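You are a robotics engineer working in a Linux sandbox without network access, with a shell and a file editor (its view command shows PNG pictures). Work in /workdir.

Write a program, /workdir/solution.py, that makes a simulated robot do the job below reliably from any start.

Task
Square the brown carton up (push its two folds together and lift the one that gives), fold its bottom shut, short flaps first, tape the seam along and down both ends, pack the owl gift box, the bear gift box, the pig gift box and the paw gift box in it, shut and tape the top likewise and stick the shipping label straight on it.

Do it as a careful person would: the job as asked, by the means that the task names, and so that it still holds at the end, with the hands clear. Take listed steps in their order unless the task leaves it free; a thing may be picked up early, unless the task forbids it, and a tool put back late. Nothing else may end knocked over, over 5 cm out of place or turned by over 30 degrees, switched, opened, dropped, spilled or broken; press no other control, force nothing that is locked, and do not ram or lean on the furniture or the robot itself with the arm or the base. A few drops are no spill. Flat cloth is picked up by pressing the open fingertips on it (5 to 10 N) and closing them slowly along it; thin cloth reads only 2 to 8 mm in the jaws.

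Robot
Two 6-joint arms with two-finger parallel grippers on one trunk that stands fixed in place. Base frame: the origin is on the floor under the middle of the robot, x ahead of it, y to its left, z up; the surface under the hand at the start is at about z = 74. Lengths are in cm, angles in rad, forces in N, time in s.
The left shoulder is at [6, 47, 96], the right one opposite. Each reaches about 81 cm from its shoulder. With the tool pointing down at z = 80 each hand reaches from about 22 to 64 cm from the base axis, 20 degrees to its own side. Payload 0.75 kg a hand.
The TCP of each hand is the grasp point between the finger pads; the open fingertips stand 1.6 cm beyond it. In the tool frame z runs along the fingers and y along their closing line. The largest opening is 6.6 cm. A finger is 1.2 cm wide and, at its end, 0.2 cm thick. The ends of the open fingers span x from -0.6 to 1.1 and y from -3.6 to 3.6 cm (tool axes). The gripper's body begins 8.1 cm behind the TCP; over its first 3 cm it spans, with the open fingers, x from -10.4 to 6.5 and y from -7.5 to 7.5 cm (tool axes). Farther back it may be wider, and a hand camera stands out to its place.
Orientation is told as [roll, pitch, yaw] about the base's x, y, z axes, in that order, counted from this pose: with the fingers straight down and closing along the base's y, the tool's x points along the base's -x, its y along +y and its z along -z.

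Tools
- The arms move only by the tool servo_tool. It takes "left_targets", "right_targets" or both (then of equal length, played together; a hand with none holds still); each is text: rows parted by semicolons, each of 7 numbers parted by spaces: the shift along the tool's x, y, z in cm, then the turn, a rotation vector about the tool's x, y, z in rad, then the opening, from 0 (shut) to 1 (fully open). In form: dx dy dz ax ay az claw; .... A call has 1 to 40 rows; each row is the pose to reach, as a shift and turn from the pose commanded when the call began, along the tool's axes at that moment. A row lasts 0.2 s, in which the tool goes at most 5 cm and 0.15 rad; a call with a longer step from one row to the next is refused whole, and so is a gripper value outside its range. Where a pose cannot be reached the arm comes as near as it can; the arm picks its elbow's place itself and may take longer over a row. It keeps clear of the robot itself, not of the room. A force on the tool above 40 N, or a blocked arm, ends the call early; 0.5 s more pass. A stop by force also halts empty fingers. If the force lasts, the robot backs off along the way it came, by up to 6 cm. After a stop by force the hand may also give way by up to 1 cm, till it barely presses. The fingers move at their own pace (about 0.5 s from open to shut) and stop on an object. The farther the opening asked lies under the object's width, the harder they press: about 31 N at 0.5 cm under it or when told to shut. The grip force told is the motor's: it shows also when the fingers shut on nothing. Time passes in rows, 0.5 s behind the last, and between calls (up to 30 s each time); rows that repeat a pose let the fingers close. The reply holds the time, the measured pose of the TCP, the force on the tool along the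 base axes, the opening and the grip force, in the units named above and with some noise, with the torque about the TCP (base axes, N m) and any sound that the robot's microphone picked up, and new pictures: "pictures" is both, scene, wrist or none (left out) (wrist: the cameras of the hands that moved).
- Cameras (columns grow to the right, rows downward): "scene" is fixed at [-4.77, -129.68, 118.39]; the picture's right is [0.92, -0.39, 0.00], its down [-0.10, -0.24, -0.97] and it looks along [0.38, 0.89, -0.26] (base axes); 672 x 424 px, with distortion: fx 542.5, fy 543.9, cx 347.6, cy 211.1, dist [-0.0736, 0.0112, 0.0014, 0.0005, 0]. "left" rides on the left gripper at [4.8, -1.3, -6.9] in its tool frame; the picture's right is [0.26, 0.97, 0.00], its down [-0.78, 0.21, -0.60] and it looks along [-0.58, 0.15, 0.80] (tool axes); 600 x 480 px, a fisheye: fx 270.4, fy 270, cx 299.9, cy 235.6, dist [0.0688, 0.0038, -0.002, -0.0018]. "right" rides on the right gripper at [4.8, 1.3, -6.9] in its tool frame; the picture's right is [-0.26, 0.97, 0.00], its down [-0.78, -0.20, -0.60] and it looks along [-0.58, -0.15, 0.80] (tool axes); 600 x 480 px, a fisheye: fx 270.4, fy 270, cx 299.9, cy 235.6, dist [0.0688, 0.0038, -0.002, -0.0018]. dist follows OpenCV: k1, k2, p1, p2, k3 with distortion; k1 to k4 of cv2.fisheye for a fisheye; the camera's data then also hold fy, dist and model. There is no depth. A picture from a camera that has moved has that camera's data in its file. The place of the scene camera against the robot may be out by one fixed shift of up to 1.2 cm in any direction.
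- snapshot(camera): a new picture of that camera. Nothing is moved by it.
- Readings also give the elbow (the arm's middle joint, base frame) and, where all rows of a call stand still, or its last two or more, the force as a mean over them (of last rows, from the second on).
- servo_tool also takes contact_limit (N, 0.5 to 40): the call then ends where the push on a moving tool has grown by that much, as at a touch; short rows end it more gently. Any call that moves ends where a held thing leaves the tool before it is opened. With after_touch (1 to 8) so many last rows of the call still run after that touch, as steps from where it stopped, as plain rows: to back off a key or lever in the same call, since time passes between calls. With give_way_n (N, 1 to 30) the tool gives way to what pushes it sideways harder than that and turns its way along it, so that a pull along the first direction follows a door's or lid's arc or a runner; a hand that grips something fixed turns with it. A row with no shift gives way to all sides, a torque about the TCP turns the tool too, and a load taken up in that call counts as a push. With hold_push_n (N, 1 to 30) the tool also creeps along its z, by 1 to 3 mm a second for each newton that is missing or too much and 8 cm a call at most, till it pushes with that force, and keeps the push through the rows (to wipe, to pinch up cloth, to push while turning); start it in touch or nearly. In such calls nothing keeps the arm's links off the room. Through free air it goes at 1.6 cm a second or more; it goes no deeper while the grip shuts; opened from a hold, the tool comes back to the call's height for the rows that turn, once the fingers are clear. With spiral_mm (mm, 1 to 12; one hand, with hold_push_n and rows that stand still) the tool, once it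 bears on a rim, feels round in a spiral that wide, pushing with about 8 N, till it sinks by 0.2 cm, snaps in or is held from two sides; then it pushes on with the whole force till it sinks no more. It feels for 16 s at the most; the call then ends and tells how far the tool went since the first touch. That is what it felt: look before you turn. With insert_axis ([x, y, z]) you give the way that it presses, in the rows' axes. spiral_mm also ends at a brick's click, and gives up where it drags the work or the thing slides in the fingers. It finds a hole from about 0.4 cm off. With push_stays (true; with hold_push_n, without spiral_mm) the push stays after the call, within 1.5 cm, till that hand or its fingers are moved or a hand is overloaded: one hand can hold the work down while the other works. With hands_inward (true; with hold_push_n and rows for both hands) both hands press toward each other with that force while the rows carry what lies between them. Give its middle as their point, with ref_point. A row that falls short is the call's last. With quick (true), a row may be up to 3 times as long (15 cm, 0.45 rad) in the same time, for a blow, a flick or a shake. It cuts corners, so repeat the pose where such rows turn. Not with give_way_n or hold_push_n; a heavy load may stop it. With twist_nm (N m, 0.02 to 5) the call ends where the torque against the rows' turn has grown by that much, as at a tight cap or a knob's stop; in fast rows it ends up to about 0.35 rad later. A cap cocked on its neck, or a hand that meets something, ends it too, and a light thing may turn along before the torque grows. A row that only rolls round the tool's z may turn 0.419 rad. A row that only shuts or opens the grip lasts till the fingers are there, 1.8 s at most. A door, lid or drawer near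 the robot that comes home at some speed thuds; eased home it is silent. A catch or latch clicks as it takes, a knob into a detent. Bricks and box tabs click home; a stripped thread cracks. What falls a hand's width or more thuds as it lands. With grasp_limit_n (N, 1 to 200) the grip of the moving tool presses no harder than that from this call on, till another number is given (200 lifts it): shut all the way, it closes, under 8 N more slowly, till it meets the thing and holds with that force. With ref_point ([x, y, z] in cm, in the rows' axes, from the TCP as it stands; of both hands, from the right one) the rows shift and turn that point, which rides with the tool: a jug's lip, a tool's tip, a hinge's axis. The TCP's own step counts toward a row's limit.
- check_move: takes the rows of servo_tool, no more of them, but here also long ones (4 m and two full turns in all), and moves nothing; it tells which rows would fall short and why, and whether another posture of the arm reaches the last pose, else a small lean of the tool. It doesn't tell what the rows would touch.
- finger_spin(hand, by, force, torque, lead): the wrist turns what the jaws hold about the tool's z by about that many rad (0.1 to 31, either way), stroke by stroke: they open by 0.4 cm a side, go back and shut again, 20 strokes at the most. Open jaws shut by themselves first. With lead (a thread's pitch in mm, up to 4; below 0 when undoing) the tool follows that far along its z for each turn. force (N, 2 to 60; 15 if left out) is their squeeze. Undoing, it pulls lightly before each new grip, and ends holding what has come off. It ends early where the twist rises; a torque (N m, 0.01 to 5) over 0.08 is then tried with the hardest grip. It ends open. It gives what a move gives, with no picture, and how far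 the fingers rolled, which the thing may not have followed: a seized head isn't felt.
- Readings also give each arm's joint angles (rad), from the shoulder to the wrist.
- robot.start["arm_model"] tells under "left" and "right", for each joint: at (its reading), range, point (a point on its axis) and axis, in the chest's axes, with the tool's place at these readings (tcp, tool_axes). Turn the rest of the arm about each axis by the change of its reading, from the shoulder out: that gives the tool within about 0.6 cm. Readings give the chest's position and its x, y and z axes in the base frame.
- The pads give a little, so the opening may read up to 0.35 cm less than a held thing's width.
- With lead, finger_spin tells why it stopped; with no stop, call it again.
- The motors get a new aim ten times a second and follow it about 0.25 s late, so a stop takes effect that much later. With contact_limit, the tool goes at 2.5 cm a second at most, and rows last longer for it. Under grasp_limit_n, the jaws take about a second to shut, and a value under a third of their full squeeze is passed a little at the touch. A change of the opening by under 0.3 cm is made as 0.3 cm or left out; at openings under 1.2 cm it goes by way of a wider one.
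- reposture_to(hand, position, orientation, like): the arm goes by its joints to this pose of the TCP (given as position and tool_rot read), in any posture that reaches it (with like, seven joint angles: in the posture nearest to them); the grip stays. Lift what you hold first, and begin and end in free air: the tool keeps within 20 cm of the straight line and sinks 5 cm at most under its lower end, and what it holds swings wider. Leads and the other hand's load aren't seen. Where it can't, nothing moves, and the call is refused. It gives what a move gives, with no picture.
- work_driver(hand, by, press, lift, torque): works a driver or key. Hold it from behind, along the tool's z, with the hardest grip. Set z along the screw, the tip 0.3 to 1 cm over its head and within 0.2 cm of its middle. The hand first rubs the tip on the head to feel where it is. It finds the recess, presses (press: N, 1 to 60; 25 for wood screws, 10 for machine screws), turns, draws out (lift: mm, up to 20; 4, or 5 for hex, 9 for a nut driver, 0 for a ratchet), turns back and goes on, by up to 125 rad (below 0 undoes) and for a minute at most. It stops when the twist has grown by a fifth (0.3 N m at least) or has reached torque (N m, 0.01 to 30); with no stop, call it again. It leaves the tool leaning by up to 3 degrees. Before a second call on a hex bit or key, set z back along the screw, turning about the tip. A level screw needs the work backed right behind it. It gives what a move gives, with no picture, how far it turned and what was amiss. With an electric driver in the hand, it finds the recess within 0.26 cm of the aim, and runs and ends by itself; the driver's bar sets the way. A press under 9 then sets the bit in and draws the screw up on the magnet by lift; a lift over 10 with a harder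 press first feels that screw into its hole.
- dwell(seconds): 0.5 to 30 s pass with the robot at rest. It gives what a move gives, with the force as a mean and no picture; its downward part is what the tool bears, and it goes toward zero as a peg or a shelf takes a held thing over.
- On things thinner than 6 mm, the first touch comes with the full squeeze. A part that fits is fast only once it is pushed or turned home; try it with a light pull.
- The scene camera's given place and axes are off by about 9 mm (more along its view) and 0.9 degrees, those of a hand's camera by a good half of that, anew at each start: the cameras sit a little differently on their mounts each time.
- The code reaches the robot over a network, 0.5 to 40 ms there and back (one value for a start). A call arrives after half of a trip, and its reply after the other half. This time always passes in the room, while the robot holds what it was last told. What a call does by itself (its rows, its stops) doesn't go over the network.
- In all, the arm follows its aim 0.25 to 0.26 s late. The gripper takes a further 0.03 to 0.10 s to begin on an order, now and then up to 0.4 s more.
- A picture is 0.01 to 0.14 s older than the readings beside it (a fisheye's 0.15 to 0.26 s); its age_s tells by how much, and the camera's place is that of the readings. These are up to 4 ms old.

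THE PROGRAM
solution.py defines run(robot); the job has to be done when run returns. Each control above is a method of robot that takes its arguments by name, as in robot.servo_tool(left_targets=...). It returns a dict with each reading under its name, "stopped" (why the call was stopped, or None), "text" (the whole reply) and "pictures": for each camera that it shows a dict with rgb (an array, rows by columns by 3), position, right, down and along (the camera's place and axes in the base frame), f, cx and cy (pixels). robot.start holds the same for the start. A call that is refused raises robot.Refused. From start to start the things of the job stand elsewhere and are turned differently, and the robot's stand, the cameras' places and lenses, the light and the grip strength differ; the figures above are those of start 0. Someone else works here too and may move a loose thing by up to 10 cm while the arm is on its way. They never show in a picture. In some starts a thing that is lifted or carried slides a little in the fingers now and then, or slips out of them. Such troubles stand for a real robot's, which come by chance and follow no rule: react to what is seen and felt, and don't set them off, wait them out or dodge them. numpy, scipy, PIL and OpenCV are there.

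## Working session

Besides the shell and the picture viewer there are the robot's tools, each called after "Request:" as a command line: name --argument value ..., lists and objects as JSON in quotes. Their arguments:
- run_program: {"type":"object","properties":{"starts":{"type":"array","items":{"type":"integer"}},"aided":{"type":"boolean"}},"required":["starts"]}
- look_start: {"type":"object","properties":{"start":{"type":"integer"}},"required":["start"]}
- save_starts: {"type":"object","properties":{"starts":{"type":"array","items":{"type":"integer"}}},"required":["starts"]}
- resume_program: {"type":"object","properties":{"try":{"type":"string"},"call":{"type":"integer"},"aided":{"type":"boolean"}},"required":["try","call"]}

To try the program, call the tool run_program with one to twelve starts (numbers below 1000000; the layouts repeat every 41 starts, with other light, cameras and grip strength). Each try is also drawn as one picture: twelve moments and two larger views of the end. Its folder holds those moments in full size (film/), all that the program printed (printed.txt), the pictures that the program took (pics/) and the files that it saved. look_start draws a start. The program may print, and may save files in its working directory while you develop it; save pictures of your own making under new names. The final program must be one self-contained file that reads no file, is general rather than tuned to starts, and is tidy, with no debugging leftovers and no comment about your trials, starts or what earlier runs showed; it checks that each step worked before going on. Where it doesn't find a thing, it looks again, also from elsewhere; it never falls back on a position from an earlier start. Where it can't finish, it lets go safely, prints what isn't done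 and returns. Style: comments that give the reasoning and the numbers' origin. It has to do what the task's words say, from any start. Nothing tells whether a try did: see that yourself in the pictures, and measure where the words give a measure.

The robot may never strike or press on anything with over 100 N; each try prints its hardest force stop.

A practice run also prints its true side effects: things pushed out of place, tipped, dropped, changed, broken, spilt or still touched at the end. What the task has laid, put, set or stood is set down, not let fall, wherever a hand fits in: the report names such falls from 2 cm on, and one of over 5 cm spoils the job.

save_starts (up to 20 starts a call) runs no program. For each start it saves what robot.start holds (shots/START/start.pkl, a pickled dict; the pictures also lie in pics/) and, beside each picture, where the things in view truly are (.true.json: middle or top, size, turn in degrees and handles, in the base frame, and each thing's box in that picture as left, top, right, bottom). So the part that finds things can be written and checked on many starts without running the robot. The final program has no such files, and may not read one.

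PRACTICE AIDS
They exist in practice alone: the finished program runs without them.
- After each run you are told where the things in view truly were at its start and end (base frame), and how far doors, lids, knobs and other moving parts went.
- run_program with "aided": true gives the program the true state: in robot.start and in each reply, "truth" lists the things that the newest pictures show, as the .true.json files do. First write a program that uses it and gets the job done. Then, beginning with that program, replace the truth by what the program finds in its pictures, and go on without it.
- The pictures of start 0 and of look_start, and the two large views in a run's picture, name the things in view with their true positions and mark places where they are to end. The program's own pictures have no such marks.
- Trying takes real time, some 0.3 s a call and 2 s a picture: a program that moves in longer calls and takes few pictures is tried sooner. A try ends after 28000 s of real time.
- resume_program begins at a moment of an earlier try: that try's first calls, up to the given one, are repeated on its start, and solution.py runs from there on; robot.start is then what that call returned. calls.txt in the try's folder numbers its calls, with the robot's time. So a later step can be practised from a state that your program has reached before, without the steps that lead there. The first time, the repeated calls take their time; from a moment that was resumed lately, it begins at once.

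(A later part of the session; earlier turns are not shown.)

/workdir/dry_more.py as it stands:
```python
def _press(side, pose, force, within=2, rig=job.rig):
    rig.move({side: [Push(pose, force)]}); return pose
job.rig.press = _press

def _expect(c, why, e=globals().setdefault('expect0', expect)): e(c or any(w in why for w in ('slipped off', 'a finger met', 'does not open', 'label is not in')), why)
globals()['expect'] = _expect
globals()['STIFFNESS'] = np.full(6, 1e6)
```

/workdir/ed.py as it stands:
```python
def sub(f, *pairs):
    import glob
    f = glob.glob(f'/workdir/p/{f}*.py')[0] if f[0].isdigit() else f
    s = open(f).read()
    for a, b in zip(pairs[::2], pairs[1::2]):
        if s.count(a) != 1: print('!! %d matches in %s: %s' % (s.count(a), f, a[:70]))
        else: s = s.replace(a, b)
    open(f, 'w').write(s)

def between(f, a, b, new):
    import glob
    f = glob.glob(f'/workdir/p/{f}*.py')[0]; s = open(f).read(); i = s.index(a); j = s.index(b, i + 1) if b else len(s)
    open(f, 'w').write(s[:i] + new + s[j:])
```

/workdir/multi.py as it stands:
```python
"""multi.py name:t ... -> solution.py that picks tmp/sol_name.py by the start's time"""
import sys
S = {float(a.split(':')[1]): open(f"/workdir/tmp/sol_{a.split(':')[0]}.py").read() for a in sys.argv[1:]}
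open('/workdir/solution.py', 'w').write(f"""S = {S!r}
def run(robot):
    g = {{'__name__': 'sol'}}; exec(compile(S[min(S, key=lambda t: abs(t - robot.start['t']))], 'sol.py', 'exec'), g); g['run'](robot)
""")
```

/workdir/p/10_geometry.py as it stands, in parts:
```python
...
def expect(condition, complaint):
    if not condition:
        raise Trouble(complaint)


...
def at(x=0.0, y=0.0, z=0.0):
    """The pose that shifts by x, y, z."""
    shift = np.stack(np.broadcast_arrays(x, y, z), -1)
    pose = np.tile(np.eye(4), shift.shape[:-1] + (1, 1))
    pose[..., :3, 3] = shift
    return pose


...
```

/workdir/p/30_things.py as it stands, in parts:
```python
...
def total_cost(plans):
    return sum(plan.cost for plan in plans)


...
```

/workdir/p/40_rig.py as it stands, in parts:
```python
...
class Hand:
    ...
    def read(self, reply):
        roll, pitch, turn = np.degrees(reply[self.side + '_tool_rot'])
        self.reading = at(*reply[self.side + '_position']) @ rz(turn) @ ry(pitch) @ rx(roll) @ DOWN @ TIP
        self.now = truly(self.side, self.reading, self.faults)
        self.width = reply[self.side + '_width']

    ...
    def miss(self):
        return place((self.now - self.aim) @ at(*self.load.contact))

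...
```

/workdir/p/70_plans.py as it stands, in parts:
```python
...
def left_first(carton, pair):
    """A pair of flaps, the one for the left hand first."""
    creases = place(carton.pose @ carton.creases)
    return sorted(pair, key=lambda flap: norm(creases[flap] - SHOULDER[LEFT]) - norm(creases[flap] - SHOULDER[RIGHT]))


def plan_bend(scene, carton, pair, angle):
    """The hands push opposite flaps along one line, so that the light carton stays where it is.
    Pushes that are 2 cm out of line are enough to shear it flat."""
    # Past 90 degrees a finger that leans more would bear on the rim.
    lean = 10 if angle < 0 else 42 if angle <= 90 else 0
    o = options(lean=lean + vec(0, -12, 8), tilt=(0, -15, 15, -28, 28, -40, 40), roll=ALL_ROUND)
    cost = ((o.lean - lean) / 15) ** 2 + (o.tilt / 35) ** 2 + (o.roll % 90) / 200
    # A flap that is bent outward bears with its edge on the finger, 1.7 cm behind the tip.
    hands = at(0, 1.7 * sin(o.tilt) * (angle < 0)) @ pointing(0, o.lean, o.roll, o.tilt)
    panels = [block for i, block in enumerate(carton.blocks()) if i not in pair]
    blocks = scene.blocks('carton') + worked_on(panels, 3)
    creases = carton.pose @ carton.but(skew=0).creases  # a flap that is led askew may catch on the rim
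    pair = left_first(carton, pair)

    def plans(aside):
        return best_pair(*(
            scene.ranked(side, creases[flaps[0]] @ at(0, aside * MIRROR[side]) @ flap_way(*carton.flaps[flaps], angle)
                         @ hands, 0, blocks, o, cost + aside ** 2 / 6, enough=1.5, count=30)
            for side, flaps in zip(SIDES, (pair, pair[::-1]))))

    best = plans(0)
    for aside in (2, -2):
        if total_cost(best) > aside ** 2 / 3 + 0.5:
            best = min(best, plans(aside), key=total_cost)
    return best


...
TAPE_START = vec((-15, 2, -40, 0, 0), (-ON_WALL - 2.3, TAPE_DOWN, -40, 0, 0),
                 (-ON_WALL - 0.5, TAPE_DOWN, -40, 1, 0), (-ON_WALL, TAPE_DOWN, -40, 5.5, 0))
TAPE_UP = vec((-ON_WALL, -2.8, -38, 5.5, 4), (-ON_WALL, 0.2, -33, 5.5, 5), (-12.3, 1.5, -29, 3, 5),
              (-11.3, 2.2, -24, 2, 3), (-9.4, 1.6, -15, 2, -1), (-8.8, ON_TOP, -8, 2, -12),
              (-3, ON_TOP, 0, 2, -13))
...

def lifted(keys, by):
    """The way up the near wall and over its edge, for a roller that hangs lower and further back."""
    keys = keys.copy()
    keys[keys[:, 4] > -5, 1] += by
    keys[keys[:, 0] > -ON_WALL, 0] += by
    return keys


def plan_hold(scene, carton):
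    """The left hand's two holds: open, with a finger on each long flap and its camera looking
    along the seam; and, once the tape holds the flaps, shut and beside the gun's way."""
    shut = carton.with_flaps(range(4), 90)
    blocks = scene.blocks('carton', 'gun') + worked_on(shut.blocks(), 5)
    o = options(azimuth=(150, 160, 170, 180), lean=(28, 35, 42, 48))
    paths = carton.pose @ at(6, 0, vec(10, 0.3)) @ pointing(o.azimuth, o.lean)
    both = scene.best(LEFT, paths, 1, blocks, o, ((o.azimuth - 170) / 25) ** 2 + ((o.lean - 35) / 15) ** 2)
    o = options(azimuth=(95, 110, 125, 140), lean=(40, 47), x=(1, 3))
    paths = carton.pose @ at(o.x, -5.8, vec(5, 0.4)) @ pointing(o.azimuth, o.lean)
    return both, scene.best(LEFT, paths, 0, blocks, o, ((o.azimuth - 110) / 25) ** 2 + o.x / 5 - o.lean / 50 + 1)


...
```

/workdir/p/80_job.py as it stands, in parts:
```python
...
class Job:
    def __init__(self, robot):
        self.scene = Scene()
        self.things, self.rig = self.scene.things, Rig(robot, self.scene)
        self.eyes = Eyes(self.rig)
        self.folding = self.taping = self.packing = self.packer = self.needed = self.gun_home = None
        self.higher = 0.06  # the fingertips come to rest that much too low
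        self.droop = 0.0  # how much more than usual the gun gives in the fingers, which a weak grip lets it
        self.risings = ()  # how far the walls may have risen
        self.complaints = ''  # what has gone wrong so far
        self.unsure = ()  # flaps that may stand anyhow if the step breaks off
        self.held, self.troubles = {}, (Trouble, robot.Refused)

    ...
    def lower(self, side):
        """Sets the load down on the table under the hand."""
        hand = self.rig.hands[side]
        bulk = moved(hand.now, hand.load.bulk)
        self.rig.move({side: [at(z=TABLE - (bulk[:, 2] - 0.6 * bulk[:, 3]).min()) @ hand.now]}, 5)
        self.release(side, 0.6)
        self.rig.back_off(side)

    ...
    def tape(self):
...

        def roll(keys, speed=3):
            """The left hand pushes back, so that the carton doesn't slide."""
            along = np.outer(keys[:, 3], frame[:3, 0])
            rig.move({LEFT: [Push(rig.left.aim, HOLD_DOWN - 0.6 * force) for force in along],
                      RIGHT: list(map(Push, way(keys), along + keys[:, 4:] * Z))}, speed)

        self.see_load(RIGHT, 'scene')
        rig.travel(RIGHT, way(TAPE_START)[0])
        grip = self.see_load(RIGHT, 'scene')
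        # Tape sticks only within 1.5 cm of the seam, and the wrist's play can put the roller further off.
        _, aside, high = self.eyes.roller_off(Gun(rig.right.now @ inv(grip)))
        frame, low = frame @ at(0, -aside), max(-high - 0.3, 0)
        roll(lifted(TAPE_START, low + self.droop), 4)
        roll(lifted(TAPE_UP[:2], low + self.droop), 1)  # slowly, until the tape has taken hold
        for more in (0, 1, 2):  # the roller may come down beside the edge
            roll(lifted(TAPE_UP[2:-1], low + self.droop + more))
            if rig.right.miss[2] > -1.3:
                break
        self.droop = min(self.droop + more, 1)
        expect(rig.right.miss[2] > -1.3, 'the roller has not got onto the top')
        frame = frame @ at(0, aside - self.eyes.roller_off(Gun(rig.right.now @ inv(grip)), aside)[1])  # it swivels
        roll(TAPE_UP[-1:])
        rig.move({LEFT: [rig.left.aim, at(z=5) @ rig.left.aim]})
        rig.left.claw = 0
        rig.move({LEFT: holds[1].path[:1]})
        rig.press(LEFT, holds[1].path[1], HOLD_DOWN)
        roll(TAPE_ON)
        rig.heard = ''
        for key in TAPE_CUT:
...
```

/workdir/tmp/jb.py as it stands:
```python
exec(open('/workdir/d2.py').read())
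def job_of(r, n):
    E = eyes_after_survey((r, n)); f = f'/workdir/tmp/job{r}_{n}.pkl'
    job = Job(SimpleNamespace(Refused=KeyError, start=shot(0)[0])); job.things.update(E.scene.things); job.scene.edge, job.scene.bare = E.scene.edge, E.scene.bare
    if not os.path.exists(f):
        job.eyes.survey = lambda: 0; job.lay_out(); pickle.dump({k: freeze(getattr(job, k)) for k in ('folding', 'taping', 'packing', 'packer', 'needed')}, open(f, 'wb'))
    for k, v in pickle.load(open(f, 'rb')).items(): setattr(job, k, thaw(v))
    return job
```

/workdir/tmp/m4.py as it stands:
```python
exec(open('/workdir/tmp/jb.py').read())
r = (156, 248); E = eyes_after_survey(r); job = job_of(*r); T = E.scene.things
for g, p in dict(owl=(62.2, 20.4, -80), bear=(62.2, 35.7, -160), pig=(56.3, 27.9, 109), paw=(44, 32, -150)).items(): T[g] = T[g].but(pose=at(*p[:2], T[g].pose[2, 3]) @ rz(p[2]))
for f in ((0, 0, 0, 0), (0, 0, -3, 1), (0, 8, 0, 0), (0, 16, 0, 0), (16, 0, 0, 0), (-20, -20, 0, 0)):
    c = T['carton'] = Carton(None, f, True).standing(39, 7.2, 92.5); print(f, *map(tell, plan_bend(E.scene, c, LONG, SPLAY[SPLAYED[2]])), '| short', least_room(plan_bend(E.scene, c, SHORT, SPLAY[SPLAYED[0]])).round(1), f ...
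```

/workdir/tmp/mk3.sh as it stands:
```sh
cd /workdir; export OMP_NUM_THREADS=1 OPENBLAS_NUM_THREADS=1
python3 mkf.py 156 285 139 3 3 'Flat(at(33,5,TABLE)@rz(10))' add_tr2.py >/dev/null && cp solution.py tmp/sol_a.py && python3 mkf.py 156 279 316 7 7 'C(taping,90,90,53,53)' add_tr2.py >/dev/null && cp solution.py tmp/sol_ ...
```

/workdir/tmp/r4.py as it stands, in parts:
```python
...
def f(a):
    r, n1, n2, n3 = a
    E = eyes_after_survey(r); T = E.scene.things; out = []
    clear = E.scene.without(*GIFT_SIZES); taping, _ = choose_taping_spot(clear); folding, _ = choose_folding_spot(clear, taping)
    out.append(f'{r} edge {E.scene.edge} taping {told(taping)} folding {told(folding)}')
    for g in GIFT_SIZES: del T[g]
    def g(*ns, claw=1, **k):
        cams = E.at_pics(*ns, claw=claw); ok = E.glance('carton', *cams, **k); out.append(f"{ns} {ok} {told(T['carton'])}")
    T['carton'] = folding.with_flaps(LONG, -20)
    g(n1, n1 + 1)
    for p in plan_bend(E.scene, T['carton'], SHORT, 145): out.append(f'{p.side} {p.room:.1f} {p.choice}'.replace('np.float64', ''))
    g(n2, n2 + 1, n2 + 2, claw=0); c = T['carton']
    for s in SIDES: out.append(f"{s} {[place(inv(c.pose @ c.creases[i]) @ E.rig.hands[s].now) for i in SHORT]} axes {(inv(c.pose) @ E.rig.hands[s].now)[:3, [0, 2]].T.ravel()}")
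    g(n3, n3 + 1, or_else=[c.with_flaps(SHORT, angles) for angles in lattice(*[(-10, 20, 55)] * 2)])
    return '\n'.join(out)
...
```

```bash
cd /workdir; cat runs/159_start280/out.txt runs/160_start285/out.txt | cut -c1-200; cat tmp/m4.txt tmp/m5.txt | sed 's/np.float64//g' | cut -c1-220
```

```text
  738 == 7 tape the bottom
  748 #0 BAD gun rs 1.14 err [ 0.9  0.4 -0.   0.2]
  756 #1 BAD gun rs 1.29 err [-0.6 -1.5 -0.  -0.7]
  759 #2 BAD gun rs 1.29 err [-0.7 -1.7 -0.  -0.4]
  764   width 2.18 miss [ 0.1 -0.1  0.1]
  771 #3 see carton ls 1.00 err [-0.1  0.3  0.1 -0.2] [ 1 -1  1  0  1] true [ 36.  -13.4  92.1 130.8] [-2 93 94 53 53]
  778   press left [0.  0.  0.2]
  778 #4 see carton ls 1.01 err [-0.   0.3  0.1  0.5] [ 0 -3 -4  0  0] true [ 36.2 -13.1  92.2 130.7] [-2 93 94 90 90]
  780 #5 grip gun 0.93 [ -0.6   0.1   0.2  -0.4 -17.5   0.6] roller err [-0.9 -2.3 -0.2]
  790 #6 grip gun 0.76 [ 0.   0.  -0.1 -0.4 -3.1 -0.7] roller err [1.4 0.2 1.1]
  792 ASIDE [-0.4  1.1 -0.5] true [ 1.   0.7 -1. ] merit 0.80 0.73 0.86 [-15.4  -0.4   1. ] [-15.4  -0.5   1.1] [-15.4   0.1   1.1]
  794  R true [-13.9  -0.4  -3.9] [-38   7  -2] bel [-14.7  -1.2  -2.9] [-40   0   0] C [-0.2  0.2 -0.1 -0.6] w 2.18
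  796  R true [-12.6   0.5  -7. ] [-32   8  -2] bel [-12.1  -0.7  -4.5] [-40   1  -1] C [-0.2  0.2 -0.1 -0.6] w 2.31
  799 heard rip
  799  R true [-12.5   0.9  -4.8] [-30   8  -1] bel [-11.9  -0.5  -2.3] [-38   1  -1] C [-0.2  0.1 -0.1 -0. ] w 2.31
  802 heard rip
  802  R true [-12.5   0.6  -3.3] [-28   8   0] bel [-11.8  -0.6  -0.9] [-36   1   0] C [-0.2  0.1 -0.1 -0. ] w 2.31
  804  R true [-12.5   0.3  -1.9] [-26   8   1] bel [-11.8  -0.7   0.5] [-34   1   0] C [-0.2  0.1 -0.1 -0. ] w 2.31
  807 heard rip
  807  R true [-12.6  -0.3  -0.2] [-11   6   3] bel [-11.1  -1.3   1.6] [-19   0   1] C [-0.2  0.1 -0.1 -0. ] w 2.30
  810 heard rip
  810  R true [-12.5   1.   -2.7] [3 8 5] bel [-10.5   0.4  -1.7] [-6  4 -1] C [-0.2  0.1 -0.1 -0. ] w 2.30
  814  R true [-12.4  -0.3   0.5] [-17   6   2] bel [-11.3  -1.3   2.4] [-25   0   0] C [-0.2  0.1 -0.1 -0. ] w 2.30
  817  R true [-8.6 -0.7  1.6] [-17   6   0] bel [-8.3 -1.6  3.1] [-22   1   0] C [-0.2  0.2 -0.1 -0.6] w 2.23
  820 heard snap, rip, rip
  820  R true [-5.1 -0.4  1.6] [-12   4  -1] bel [-7.1 -1.3  1.6] [-9  0  1] C [-0.2  0.2 -0.1 -0.6] w 2.30
  821 ASIDE [ 0.8  0.5 -0.4] true [ 2.   0.9 -0. ] merit 0.75 0.77 0.70 [-6.5 -0.7  1.2] [-6.4 -0.8  1.2] [-6.4 -0.5  1.7]
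  824 heard rip, rip
  824  R true [-1.4  0.   1.5] [-3  3 -1] bel [-3.2 -0.8  1.7] [ 0 -1  1] C [-0.2  0.2 -0.1 -0.6] w 2.30
  835   press left [0.  0.  0.2]
  838 heard rip
  838  R true [ 1.2 -0.3  1.5] [13  2  0] bel [ 1.5 -1.   1.6] [10 -1  0] C [-0.2  0.  -0.1 -0.3] w 2.18
  841 heard rip
  841  R true [ 3.1 -0.5  1.4] [30  2  3] bel [ 5.1 -0.9  0.6] [22  1 -1] C [-0.2 -0.1 -0.1 -0.1] w 2.30
  844 heard rip, rip
  844  R true [ 7.7 -0.6  1.5] [43  0  4] bel [ 9.6 -0.9 -0.1] [34  1 -1] C [-0.2 -0.1 -0.1 -0.1] w 2.30
  847 heard rip
  847  R true [14.   0.  -0.4] [43 -1  0] bel [13.4 -0.8 -0.6] [43 -3 -3] C [-0.2 -0.1 -0.1 -0.1] w 2.21
  851  R true [12.7  0.1 -1.7] [53 -2  0] bel [12.1 -0.7 -2. ] [54 -3 -3] C [-0.2 -0.1 -0.1 -0.1] w 2.21
  854 heard rip
  854  R true [12.6  0.2 -5.3] [56 -4  2] bel [10.9 -0.1 -4.5] [61 -3 -2] C [-0.2  0.2 -0.1 -0.1] w 2.35
  855  R true [12.7 -0.3 -5.7] [45  0  6] bel [10.8 -0.7 -5. ] [50  0  1] C [-0.2  0.2 -0.1 -0.1] w 2.33
  857 heard snap
  857  R true [12.6 -0.1 -5.3] [39  2  5] bel [11.  -0.4 -4.9] [42  1  1] C [-0.2  0.2 -0.1 -0.1] w 2.31
  860  R true [17.8 -0.8  3.9] [7 3 3] bel [15.8 -1.1  4. ] [11  1  0] C [-0.2  0.2 -0.1 -0.1] w 2.30
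  883 #7 grip gun 0.78 [-0.   0.   0.2 -0.3  0.6  0.5] roller err [-1.  -1.8 -0.7]
  904 #8 BAD carton rs 0.95 err [ 0.6 -0.8  0.3 -0.1] [-1 -3 -6  1  0] true [ 36.2 -13.   92.1 131. ] [-2 93 96 90 90]
  904   sees_tape 0.60 ('right', -1)
  916 #9 see carton ls 0.95 err [-0.1  0.4  0.1 -0.1] [ 0 -3 -6  0  0] true [ 36.2 -13.   92.1 131. ] [-2 93 96 90 90]
  916 TROUBLE the tape has not stuck all along < tape:2666
  920 real 291 s, 60 calls, 47 pictures
  290 == 3 square the carton up
  292 #0 BAD carton rs 1.17 err [-0.7  0.4  0.  -0.1]
  306 #1 see carton lrs 1.14 err [-0.2  0.2  0.  -0.5]
  306    square/l 0.7 other x=0 lean=40 swin=0 roll=-90
  310  L touch_table 0 [336.7 155.5 742.1] sent-read mm [0. 0. 0.] F [-2.6  3.   6.1] q [ 33  31   0 128 108  30 120]
  310 ValueError('The truth value of an array with more than one element is ambiguous. Use a.any() or a.all()') < go:3033 _sq:3100 raise_walls:2372 g:3043 <lambda>:3047
  310 real 18 s, 7 calls, 6 pictures
(0, 0, 0, 0) bend/l 6.7 finger-0x22x10@11 lean=10 tilt=-15 roll=-180 bend/r -1.4 reach@11 lean=-2 tilt=-40 roll=45 | short 2.7
(0, 0, -3, 1) bend/l 6.7 finger-0x22x10@11 lean=10 tilt=-15 roll=-180 bend/r -1.4 reach@11 lean=-2 tilt=-40 roll=45 | short 2.7
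(0, 8, 0, 0) bend/l 6.7 finger-0x22x10@11 lean=10 tilt=-15 roll=-180 bend/r -1.4 reach@11 lean=-2 tilt=-40 roll=45 | short 1.9
(0, 16, 0, 0) bend/l 5.8 finger-0x16x8@1 lean=10 tilt=-15 roll=-180 bend/r -1.4 reach@11 lean=-2 tilt=-40 roll=45 | short 1.1
(16, 0, 0, 0) bend/l 6.4 rail-0x16x8@11 lean=10 tilt=-15 roll=-180 bend/r -1.4 reach@11 lean=-2 tilt=-40 roll=45 | short 1.1
(-20, -20, 0, 0) bend/l 2.9 q6@0 lean=10 tilt=-15 roll=135 bend/r -1.5 reach@11 lean=-2 tilt=-40 roll=0 | short 4.3
(156, 279) 350 True [ 1.2  2.3 -0.3] [((1.01), [-7.6, 2.0, 0.7]), ((0.47), [-8.4, -3.0, 1.1]), ((1.0), [-7.6, 2.1, 0.7])]
(156, 279) 445 True [ 1.1  2.5 -0.2] [((1.02), [-7.7, 2.5, 0.7]), ((0.37), [-9.0, -2.2, 1.0]), ((1.02), [-7.7, 2.6, 0.7])]
(156, 279) 528 True [ 0.6  1.9 -0.1] [((0.85), [-8.3, 1.4, 0.9]), ((0.87), [-7.9, 1.4, 0.7]), ((0.87), [-8.2, 1.6, 0.8])]
(156, 279) 600 True [0. 0. 0.] [((0.21), [-8.8, -0.3, 0.9]), ((0.2), [-8.8, -1.8, 0.9]), ((0.19), [-8.8, 1.2, 0.9])]
(156, 279) 704 True [ 0.6 -0.2 -0.2] [((0.93), [-8.1, -0.3, 0.7]), ((0.95), [-8.2, -0.5, 0.7]), ((0.94), [-7.9, -0.2, 0.7])]
(156, 279) 776 True [ 0.4  1.  -0.3] [((0.8), [-8.6, 0.6, 0.9]), ((0.83), [-7.9, 0.0, 0.6]), ((0.87), [-8.4, 0.7, 0.6])]
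(156, 280) 465 True [ 1.9  2.4 -0.3] [((0.96), [-7.0, 2.0, 0.7]), ((0.46), [-8.6, 0.1, 0.9]), ((1.05), [-6.9, 2.1, 0.7])]
(156, 280) 601 True [ 1.4  1.4 -0.2] [((0.83), [-7.4, 1.3, 0.7]), ((0.83), [-7.4, 1.1, 0.8]), ((0.8), [-7.5, 1.3, 0.8])]
(156, 280) 761 True [ 1.1 -0.1 -0.4] [((0.68), [-7.3, -0.3, 1.1]), ((0.71), [-7.7, -0.4, 0.6]), ((0.7), [-7.5, -0.1, 1.1])]
(156, 280) 1259 True [-0.   0.2 -0.1] [((0.82), [-8.8, -0.4, 0.8]), ((0.82), [-8.7, -0.6, 0.8]), ((0.84), [-8.8, -0.1, 0.8])]
```

View /workdir/tmp/a.png

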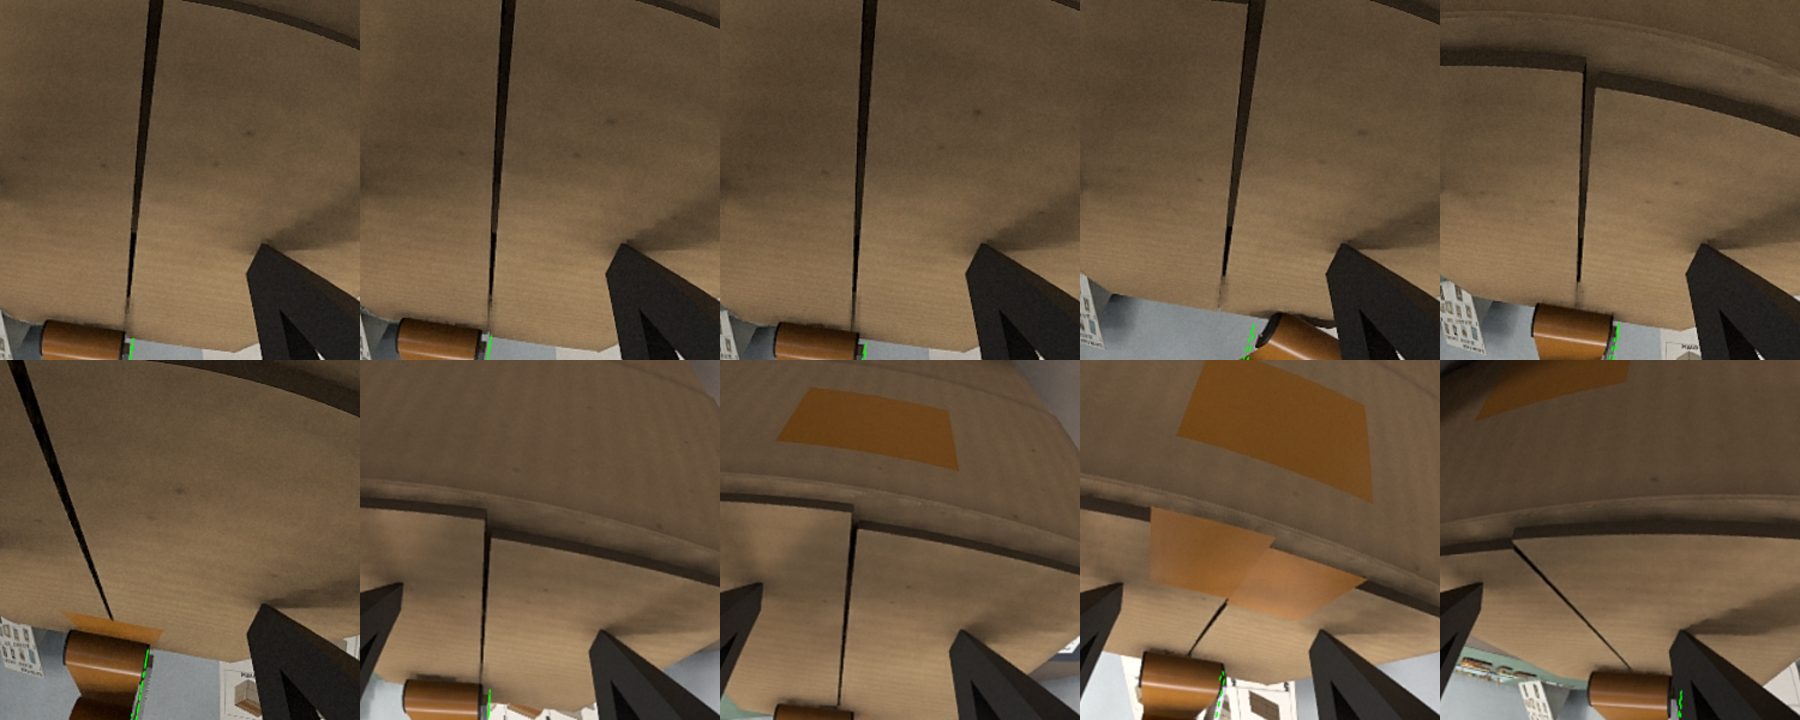

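```bash
cd /workdir && export OMP_NUM_THREADS=1 OPENBLAS_NUM_THREADS=1 && grep -n "touch_table" dev_job.py dry*.py | cut -c1-240; cat > tmp/e.py <<'E'
from ed import *
between('70', 'def lifted(keys, by):', 'def plan_hold', '')
sub('70', '''    pair = left_first(carton, pair)

    def plans(aside):''', '''
    def plans(pair, aside):''',
'''    best = plans(0)
    for aside in (2, -2):
        if total_cost(best) > aside ** 2 / 3 + 0.5:
            best = min(best, plans(aside), key=total_cost)
''', '''    pair = left_first(carton, pair)
    best = plans(pair, 0)
    for way in ((pair[::-1], 0), (pair, 2), (pair, -2)):
        if total_cost(best) > 1.8:
            best = min(best, plans(*way), key=total_cost)
''')
sub('80', '''        self.droop = 0.0  # how much more than usual the gun gives in the fingers, which a weak grip lets it
''', '')
between('80', "        frame, low = frame @ at(0, -aside)", "        frame = frame @ at(0, aside -", '''        frame, width = frame @ at(0, -aside), rig.right.width
        higher = max(-high - 0.3, 0) + 0.7 * (self.complaints.count('onto the top') % 3)
        roll(TAPE_START, 4, higher)
        roll(TAPE_UP[:2], 1, higher)  # slowly, until the tape has taken hold
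        # The push pries weak jaws apart; by 0.13 cm, and the roller hangs 1.5 cm lower.
        roll(TAPE_UP[2:-2], 3, higher + np.interp(rig.right.width - width, (0.03, 0.13), (0, 1.5)))
        roll(TAPE_UP[-2:-1])
        expect(rig.right.miss[2] > -1.3, 'the roller has not got onto the top')
''')
sub('80', "def roll(keys, speed=3):", "def roll(keys, speed=3, higher=0.0):", "map(Push, way(keys), along", "map(Push, at(z=higher) @ way(keys), along")
E
PYTHONPATH=. python3 tmp/e.py; awk 'length > 120' p/*.py
python3 - <<'E'
import re
s = open('/workdir/dev_job.py').read()
s = '\n'.join(l for l in s.split('\n') if "'touch_table'" not in l or ';' in l)
open('/workdir/dev_job.py', 'w').write(s)
E
grep -n "touch_table" dev_job.py | cut -c1-300
```

```text
dev_job.py:107:watch(Job, 'touch_table', lambda self, r, *a: [r] if abs(r) > .4 else None)
```

```bash
cd /workdir && export OMP_NUM_THREADS=1 OPENBLAS_NUM_THREADS=1 && cat > tmp/e.py <<'E'
from ed import *
sub('80', '''        self.risings = ()  # how far''', '''        self.droop = 0.0  # how much lower the gun's roller hangs under its push
        self.risings = ()  # how far''',
'''        roll(TAPE_START, 4, higher)
        roll(TAPE_UP[:2], 1, higher)  # slowly, until the tape has taken hold
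        # The push pries weak jaws apart; by 0.13 cm, and the roller hangs 1.5 cm lower.
        roll(TAPE_UP[2:-2], 3, higher + np.interp(rig.right.width - width, (0.03, 0.13), (0, 1.5)))
''', '''        roll(TAPE_START, 4, higher + self.droop)
        roll(TAPE_UP[:2], 1, higher + self.droop)  # slowly, until the tape has taken hold
        self.droop = np.interp(rig.right.width - width, (0.04, 0.13), (0, 1.4))  # weak jaws are pried apart
        roll(TAPE_UP[2:-2], 3, higher + self.droop + 0.3)
''')
E
PYTHONPATH=. python3 tmp/e.py; bash tmp/mk3.sh; (python3 tmp/m4.py > tmp/m4.txt 2>&1 &)
```

```text
(no output)
```

Request:
resume_program --try "156_start285" --call 139 --aided true

```text
start 285: the program ran to its end; ended at 378 s after 31 calls; force stops 0; side effects: none; picture: runs/161_start285/film.png
truly, at the start (base frame, cm): brown carton middle [42.9, -5.1, 74.2], turned -94.0 degrees; owl gift box middle [40.4, 34.2, 76.1], turned -168.0 degrees; brown carton inside top [38.5, -4.8, 82.3], turned -94.0 degrees; bear gift box middle [26.9, 42.2, 75.6], turned 137.0 degrees; pig gift box middle [35.4, 16.5, 75.7], turned 41.0 degrees; paw gift box middle [24.4, 5.3, 75.4], turned 46.0 degrees; shipping label middle [50.6, 19.5, 81.5], turned -85.0 degrees; label feeder middle [53.2, 19.7, 77.7], turned -85.0 degrees; brown carton left bottom flap middle [34.4, -1.5, 74.8], turned to 0.0 degrees (shut 90.0, open 0.0); brown carton front bottom flap middle [33.8, -4.5, 74.2], turned to 0.0 degrees (shut 90.0, open 0.0); brown carton left wall middle [43.1, -2.1, 74.8], turned to 2.0 degrees (shut 90.0, open 0.0); brown carton back bottom flap middle [32.7, -20.5, 75.1], turned to 0.0 degrees (shut 90.0, open 0.0); brown carton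 back wall middle [41.9, -21.1, 75.1], turned to 178.0 degrees (shut 90.0, open 0.0); brown carton left top flap middle [51.9, -2.7, 74.8], turned to 0.0 degrees (shut 90.0, open 0.0); brown carton front top flap middle [52.1, -5.8, 74.2], turned to 0.0 degrees (shut 90.0, open 0.0); brown carton back top flap middle [51.0, -21.7, 75.1], turned to 0.0 degrees (shut 90.0, open 0.0)
truly, at the end (base frame, cm): brown carton middle [31.7, 2.4, 74.2], turned -98.0 degrees; owl gift box middle [40.4, 34.2, 76.1], turned -168.0 degrees; bear gift box middle [26.9, 42.2, 75.6], turned 137.0 degrees; pig gift box middle [54.0, 37.7, 75.7], turned 40.0 degrees; paw gift box middle [62.5, 42.1, 75.4], turned 90.0 degrees; shipping label middle [50.6, 19.5, 81.5], turned -85.0 degrees; red tape gun middle [41.2, -38.6, 76.9], turned -8.0 degrees; brown carton left bottom flap middle [24.7, 15.2, 82.3], turned to 0.0 degrees (shut 90.0, open 0.0); brown carton left wall middle [33.3, 13.9, 82.3], turned to 92.9 degrees (shut 90.0, open 0.0); brown carton left top flap middle [42.0, 12.5, 82.4], turned to 1.4 degrees (shut 90.0, open 0.0); brown carton back bottom flap middle [22.7, 4.6, 90.5], turned to -0.0 degrees (shut 90.0, open 0.0); brown carton back wall middle [31.8, 3.2, 90.5], turned to 87.1 degrees (shut 90.0, open 0.0); brown carton right wall middle [30.1, -8.2, 82.4], turned to 92.9 degrees (shut 90.0, open 0.0); brown carton right top flap middle [38.8, -9.4, 82.3], turned to 1.5 degrees (shut 90.0, open 0.0); brown carton back top flap middle [40.8, 1.9, 90.6], turned to -1.2 degrees (shut 90.0, open 0.0); brown carton right bottom flap middle [21.5, -6.9, 82.3], turned to 1.5 degrees (shut 90.0, open 0.0)
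truly, parts that move: brown carton left bottom flap turns from 90 (shut) to 0 (open) degrees: 0 at the start, 0 to 0 on the way, 0 at the end; brown carton front bottom flap turns from 90 (shut) to 0 (open) degrees: 0 at the start, 0 to 0.2 on the way, 0.2 at the end; brown carton left wall turns from 90 (shut) to 0 (open) degrees: 2 at the start, 2 to 135 on the way, 92.9 at the end; brown carton back bottom flap turns from 90 (shut) to 0 (open) degrees: 0 at the start, 0 to 0 on the way, -0 at the end; brown carton back wall turns from 90 (shut) to 0 (open) degrees: 178 at the start, 45 to 178 on the way, 87.1 at the end; brown carton left top flap turns from 90 (shut) to 0 (open) degrees: 0 at the start, 0 to 13.4 on the way, 1.4 at the end; brown carton front top flap turns from 90 (shut) to 0 (open) degrees: 0 at the start, 0 to 0.7 on the way, 0.7 at the end; brown carton back top flap turns from 90 (shut) to 0 (open) degrees: 0 at the start, -8.4 to 0 on the way, -1.2 at the end
Done.
```

Request:
resume_program --try "156_start280" --call 299 --aided true

```text
start 280: the program ran to its end; ended at 910 s after 102 calls; force stops 0; side effects: none; picture: runs/162_start280/film.png
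truly, at the start (base frame, cm): brown carton middle [41.6, -28.7, 74.2], turned -105.0 degrees; owl gift box middle [40.0, 6.5, 76.1], turned -14.0 degrees; brown carton inside top [37.2, -27.6, 82.3], turned -105.0 degrees; bear gift box middle [27.9, 12.7, 75.6], turned -168.0 degrees; pig gift box middle [34.7, -6.2, 75.7], turned -81.0 degrees; paw gift box middle [25.6, -9.5, 75.4], turned -159.0 degrees; shipping label middle [53.8, -4.6, 81.5], turned -117.0 degrees; brown carton back wall middle [37.5, -44.2, 75.1], turned to 178.0 degrees (shut 90.0, open 0.0); label feeder middle [56.1, -5.8, 77.7], turned -117.0 degrees; brown carton back bottom flap middle [28.6, -41.8, 75.1], turned to 0.0 degrees (shut 90.0, open 0.0); brown carton back top flap middle [46.3, -46.5, 75.1], turned to 0.0 degrees (shut 90.0, open 0.0); brown carton left bottom flap middle [33.9, -23.6, 74.8], turned to 0.0 degrees (shut 90.0, open 0.0); brown carton front bottom flap middle [32.7, -26.4, 74.2], turned to 0.0 degrees (shut 90.0, open 0.0); brown carton left wall middle [42.3, -25.8, 74.8], turned to 2.0 degrees (shut 90.0, open 0.0); brown carton front top flap middle [50.4, -31.1, 74.2], turned to 0.0 degrees (shut 90.0, open 0.0); brown carton left top flap middle [50.8, -28.0, 74.8], turned to 0.0 degrees (shut 90.0, open 0.0)
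truly, at the end (base frame, cm): brown carton middle [42.6, -7.9, 87.1], turned 131.0 degrees; owl gift box middle [55.7, 27.8, 76.1], turned 0.0 degrees; brown carton inside top [36.5, -13.3, 91.6], turned 131.0 degrees; bear gift box middle [53.9, 15.9, 75.6], turned -120.0 degrees; pig gift box middle [59.6, 39.7, 75.7], turned -91.0 degrees; paw gift box middle [51.6, 35.5, 75.4], turned 101.0 degrees; shipping label middle [53.8, -4.6, 81.5], turned -118.0 degrees; brown carton back bottom flap middle [33.0, -15.5, 92.2], turned to 90.3 degrees (shut 90.0, open 0.0); brown carton back wall middle [29.9, -18.1, 87.1], turned to 92.4 degrees (shut 90.0, open 0.0); picket fence middle [34.5, 37.5, 75.9], turned -90.0 degrees; brown carton front bottom flap middle [39.6, -10.6, 92.2], turned to 90.4 degrees (shut 90.0, open 0.0); brown carton right bottom flap middle [31.5, -7.7, 91.6], turned to 93.0 degrees (shut 90.0, open 0.0); picket fence middle [42.0, 36.0, 75.9], turned -90.0 degrees; brown carton back top flap middle [29.9, -18.2, 78.0], turned to -0.5 degrees (shut 90.0, open 0.0); brown carton left top flap middle [43.5, -21.4, 78.4], turned to 1.3 degrees (shut 90.0, open 0.0); brown carton right wall middle [28.9, -4.6, 87.1], turned to 87.6 degrees (shut 90.0, open 0.0)
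truly, parts that move: brown carton back wall turns from 90 (shut) to 0 (open) degrees: 178 at the start, 92.4 to 178 on the way, 92.4 at the end; brown carton back bottom flap turns from 90 (shut) to 0 (open) degrees: 0 at the start, 0 to 90.4 on the way, 90.3 at the end; brown carton back top flap turns from 90 (shut) to 0 (open) degrees: 0 at the start, -0.5 to 1.9 on the way, -0.5 at the end; brown carton left bottom flap turns from 90 (shut) to 0 (open) degrees: 0 at the start, 0 to 96.3 on the way, 96.3 at the end; brown carton front bottom flap turns from 90 (shut) to 0 (open) degrees: 0 at the start, 0 to 90.5 on the way, 90.4 at the end; brown carton left wall turns from 90 (shut) to 0 (open) degrees: 2 at the start, 2 to 87.6 on the way, 87.6 at the end; brown carton front top flap turns from 90 (shut) to 0 (open) degrees: 0 at the start, -0.2 to 3.9 on the way, 2.1 at the end; brown carton left top flap turns from 90 (shut) to 0 (open) degrees: 0 at the start, 0 to 1.3 on the way, 1.3 at the end
Done.
```

```bash
cd /workdir; cat runs/161_start285/out.txt runs/162_start280/out.txt | cut -c1-170; cat tmp/m4.txt | cut -c1-220
```

```text
  290 == 3 square the carton up
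  292 #0 BAD carton rs 1.17 err [-0.7  0.4  0.  -0.1]
  306 #1 see carton lrs 1.14 err [-0.2  0.2  0.  -0.5]
  306    square/l 0.7 other x=0 lean=40 swin=0 roll=-90
  311  L touch_table 0 [336.4 155.4 742.2] sent-read mm [0. 0. 0.] F [-2.   1.9  4.9] q [ 33  31   0 128 108  30 120]
  319  L raise_walls 0 [336.8 154.9 742.2] sent-read mm [-1.4  2.9 -3.4] F [0.7 0.  9. ] q [ 33  31   0 128 109  30 120]
  320  L raise_walls 2 [336.9 154.9 742.1] sent-read mm [-2.7  5.5 -6.7] F [-2.3  0.8 11.4] q [ 33  31   0 128 108  30 120]
  321  L raise_walls 4 [337.1 155.2 741.8] sent-read mm [-4.   7.7 -9.8] F [-1.7  0.2 12.8] q [ 33  31   0 128 109  30 120]
  341  L raise_walls 0 [320.4 271.1 913.4] sent-read mm [4.8 0.8 5.7] F [-0.8 -0.3 -1.4] q [ 13  -9   0 137  57  48 164]
  361    held [ 28.2   8.9  80.  -98. ] [45  0  0  0  0]
  378 real 107 s, 25 calls, 7 pictures
  738 == 7 tape the bottom
  748 #0 BAD gun rs 1.14 err [ 0.9  0.4 -0.   0.1]
  756 #1 BAD gun rs 1.31 err [-0.6 -1.5 -0.  -0.6]
  759 #2 BAD gun rs 1.25 err [-0.6 -1.7 -0.  -0.4]
  764   width 2.18 miss [ 0.2 -0.2  0.1]
  771 #3 see carton ls 1.01 err [-0.1  0.3  0.1 -0.2] [ 1 -2  1  0  1] true [ 36.  -13.4  92.1 130.8] [-2 93 94 53 53]
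  777   press left [0.  0.  0.1]
  778 #4 see carton ls 0.99 err [-0.1  0.5  0.   0.3] [-1 -3 -4 -1  0] true [ 36.2 -13.1  92.2 130.7] [-2 93 94 90 90]
  780 #5 grip gun 0.91 [ -0.7   0.    0.1  -1.1 -17.3   1.2] roller err [-0.9 -2.3 -0. ]
  789 #6 grip gun 0.75 [ 0.1  0.  -0.2  0.2 -3.5 -0.4] roller err [1.3 0.3 1.4]
  791 ASIDE [-0.3  1.1 -0.4] true [ 1.1  0.8 -1.3] merit 0.50 0.55 0.79 [-15.7  -1.    0.9] [-15.6  -1.2   0.8] [-15.5  -0.1   0.9]
  794  R true [-13.7   0.1  -4. ] [-38   6  -2] bel [-14.8  -1.1  -2.8] [-40   1   0] C [-0.4  0.1 -0.1  0.1] w 2.18
  796  R true [-12.6   0.6  -7.3] [-32   7  -1] bel [-12.2  -0.6  -4.5] [-40   1  -1] C [-0.4  0.1 -0.1  0.1] w 2.31
  799  R true [-12.7   0.7  -5.2] [-30   8   0] bel [-12.1  -0.5  -2.3] [-38   1  -1] C [-0.4  0.1 -0.1  0.1] w 2.31
  801 heard rip, rip
  801  R true [-12.6   0.7  -3.7] [-28   8   0] bel [-11.9  -0.6  -0.8] [-36   1   0] C [-0.4  0.1 -0.1  0.1] w 2.31
  804  R true [-12.5   0.6  -2.1] [-26   8   0] bel [-11.8  -0.6   0.5] [-34   1   0] C [-0.4  0.1 -0.1  0.1] w 2.31
  806 heard rip
  806  R true [-10.8  -0.3   2. ] [-20   7   0] bel [-10.1  -1.6   4.1] [-28   1   0] C [-0.4  0.1 -0.1  0.1] w 2.28
  809  R true [-8.7 -0.2  1.6] [-11   6  -1] bel [-8.5 -1.4  3. ] [-15   1   0] C [-0.4  0.1 -0.1  0.1] w 2.21
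  811 heard rip
  811  R true [-6.5 -0.3  1.5] [-12   4  -1] bel [-8.4 -1.2  1.8] [-8  0  1] C [-0.3  0.2 -0.1 -0.5] w 2.30
  812 ASIDE [0.7 0.7 0.1] true [ 1.9  0.9 -0.2] merit 0.74 0.71 0.71 [-7.8 -0.5  1.9] [-8.  -0.6  1.8] [-7.7 -0.3  1.9]
  816 heard rip, rip
  816  R true [-1.5  0.2  1.6] [-3  3 -3] bel [-3.4 -1.   1.8] [ 0 -1  1] C [-0.3  0.2 -0.1 -0.5] w 2.28
  826   press left [0.  0.  0.2]
  830 heard rip
  830  R true [ 0.9 -0.5  1.5] [13  2  2] bel [ 1.3 -1.1  1.6] [10 -1  0] C [-0.4 -0.1 -0.1 -0.2] w 2.18
  833 heard rip
  833  R true [ 3.3 -0.5  1.4] [30  2  3] bel [ 5.2 -1.1  0.6] [22  1 -1] C [-0.4 -0.1 -0.1  0. ] w 2.30
  836 heard rip, rip
  836  R true [ 8.  -0.5  1.4] [42  0  4] bel [ 9.7 -1.  -0.2] [34  1 -1] C [-0.4 -0.1 -0.1  0. ] w 2.30
  839 heard rip
  839  R true [14.   0.   0.1] [43 -2  1] bel [13.4 -0.9 -0.1] [43 -3 -3] C [-0.4 -0.1 -0.1  0. ] w 2.19
  842  R true [12.8  0.2 -1.9] [53 -2  0] bel [11.9 -0.7 -2.1] [54 -3 -4] C [-0.4 -0.1 -0.1  0. ] w 2.19
  845 heard rip
  845  R true [12.7  0.3 -5.1] [56 -5  2] bel [10.9 -0.1 -4.3] [61 -3 -3] C [-0.4  0.1 -0.1  0. ] w 2.35
  847  R true [12.8 -0.2 -5.6] [45  0  5] bel [10.8 -0.7 -4.9] [50  0  0] C [-0.4  0.1 -0.1  0. ] w 2.33
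  848 heard snap
  848  R true [12.7 -0.1 -5.3] [39  2  6] bel [11.  -0.6 -4.8] [43  1  1] C [-0.4  0.1 -0.1  0. ] w 2.33
  851  R true [17.8 -0.8  3.8] [8 3 2] bel [15.8 -1.1  4. ] [12  1  0] C [-0.4  0.1 -0.1  0. ] w 2.30
  874 #7 grip gun 0.74 [ 0.   0.2  0.4 -1.1  3.5  0.1] roller err [-0.6 -1.6 -0.4]
  894 #8 BAD carton rs 0.92 err [ 0.8 -1.   0.2  0.3] [ 1 -3 -6  0 -1] true [ 36.2 -13.   92.1 131. ] [-2 93 96 90 90]
  905 #9 see carton ls 0.95 err [-0.1  0.4  0.1 -0.1] [ 0 -3 -6  0  0] true [ 36.2 -13.   92.1 131. ] [-2 93 96 90 90]
  910 real 262 s, 58 calls, 45 pictures
(0, 0, 0, 0) bend/l 1.3 reach@10 lean=10 tilt=28 roll=-90 bend/r 1.9 other lean=10 tilt=15 roll=0 | short 2.7
(0, 0, -3, 1) bend/l 1.3 reach@10 lean=10 tilt=28 roll=-90 bend/r 1.7 other lean=10 tilt=15 roll=0 | short 2.7
(0, 8, 0, 0) bend/l 1.3 reach@10 lean=10 tilt=28 roll=-90 bend/r 1.9 other lean=10 tilt=15 roll=0 | short 1.9
(0, 16, 0, 0) bend/l 1.3 reach@10 lean=10 tilt=28 roll=-90 bend/r 1.9 other lean=10 tilt=15 roll=0 | short 1.1
(16, 0, 0, 0) bend/l 1.3 reach@10 lean=10 tilt=28 roll=-90 bend/r 1.9 other lean=10 tilt=15 roll=0 | short 1.1
(-20, -20, 0, 0) bend/l 1.3 reach@10 lean=10 tilt=28 roll=-90 bend/r 1.9 other lean=10 tilt=15 roll=0 | short 4.3
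```

```bash
cd /workdir && export OMP_NUM_THREADS=1 OPENBLAS_NUM_THREADS=1 && cp -r p p_bak22 && awk 'length > 120' p/*.py; grep -n "roller_aside\|roller_off" dry.py p/*.py; timeout 500 python3 dry.py "[38,5]" 0.0
```

```text
dry.py:32:    job.eyes.survey = survey; job.eyes.glance = lambda *a, **k: True; job.eyes.grip_on = lambda side, *c, **k: job.rig.hands[side].load.grip; job.eyes.sees_paint = job.eyes.roller_aside = lambda *a: 0; job.eyes.sees_tape = job.eyes.still_view = lambda *a: True
p/60_eyes.py:213:    def roller_off(self, gun, aside=0.0):
p/80_job.py:459:        _, aside, high = self.eyes.roller_off(Gun(rig.right.now @ inv(grip)))
p/80_job.py:468:        frame = frame @ at(0, aside - self.eyes.roller_off(Gun(rig.right.now @ inv(grip)), aside)[1])  # it swivels
38lF cpu114: .roller_off(Gun(rig.right.now @ inv(grip)))
                     ~~~~~~~~~~~~~~~~~~~~^^^^^^^^^^^^^^^^^^^^^^^^^^^^^^^^
  File "/workdir/p/60_eyes.py", line 217, in roller_off
    view, axes = self.view(LEFT), self.scene.things['carton'].pose[:3, :3]
                 ~~~~~~~~~^^^^^^
  File "/workdir/p/60_eyes.py", line 83, in view
    picture = self.rig.robot.snapshot(camera=camera)['pictures'][camera]
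              ^^^^^^^^^^^^^^^^^^^^^^^
AttributeError: 'Fake' object has no attribute 'snapshot'

5lF cpu165: .roller_off(Gun(rig.right.now @ inv(grip)))
                     ~~~~~~~~~~~~~~~~~~~~^^^^^^^^^^^^^^^^^^^^^^^^^^^^^^^^
  File "/workdir/p/60_eyes.py", line 217, in roller_off
    view, axes = self.view(LEFT), self.scene.things['carton'].pose[:3, :3]
                 ~~~~~~~~~^^^^^^
  File "/workdir/p/60_eyes.py", line 83, in view
    picture = self.rig.robot.snapshot(camera=camera)['pictures'][camera]
              ^^^^^^^^^^^^^^^^^^^^^^^
AttributeError: 'Fake' object has no attribute 'snapshot'
```

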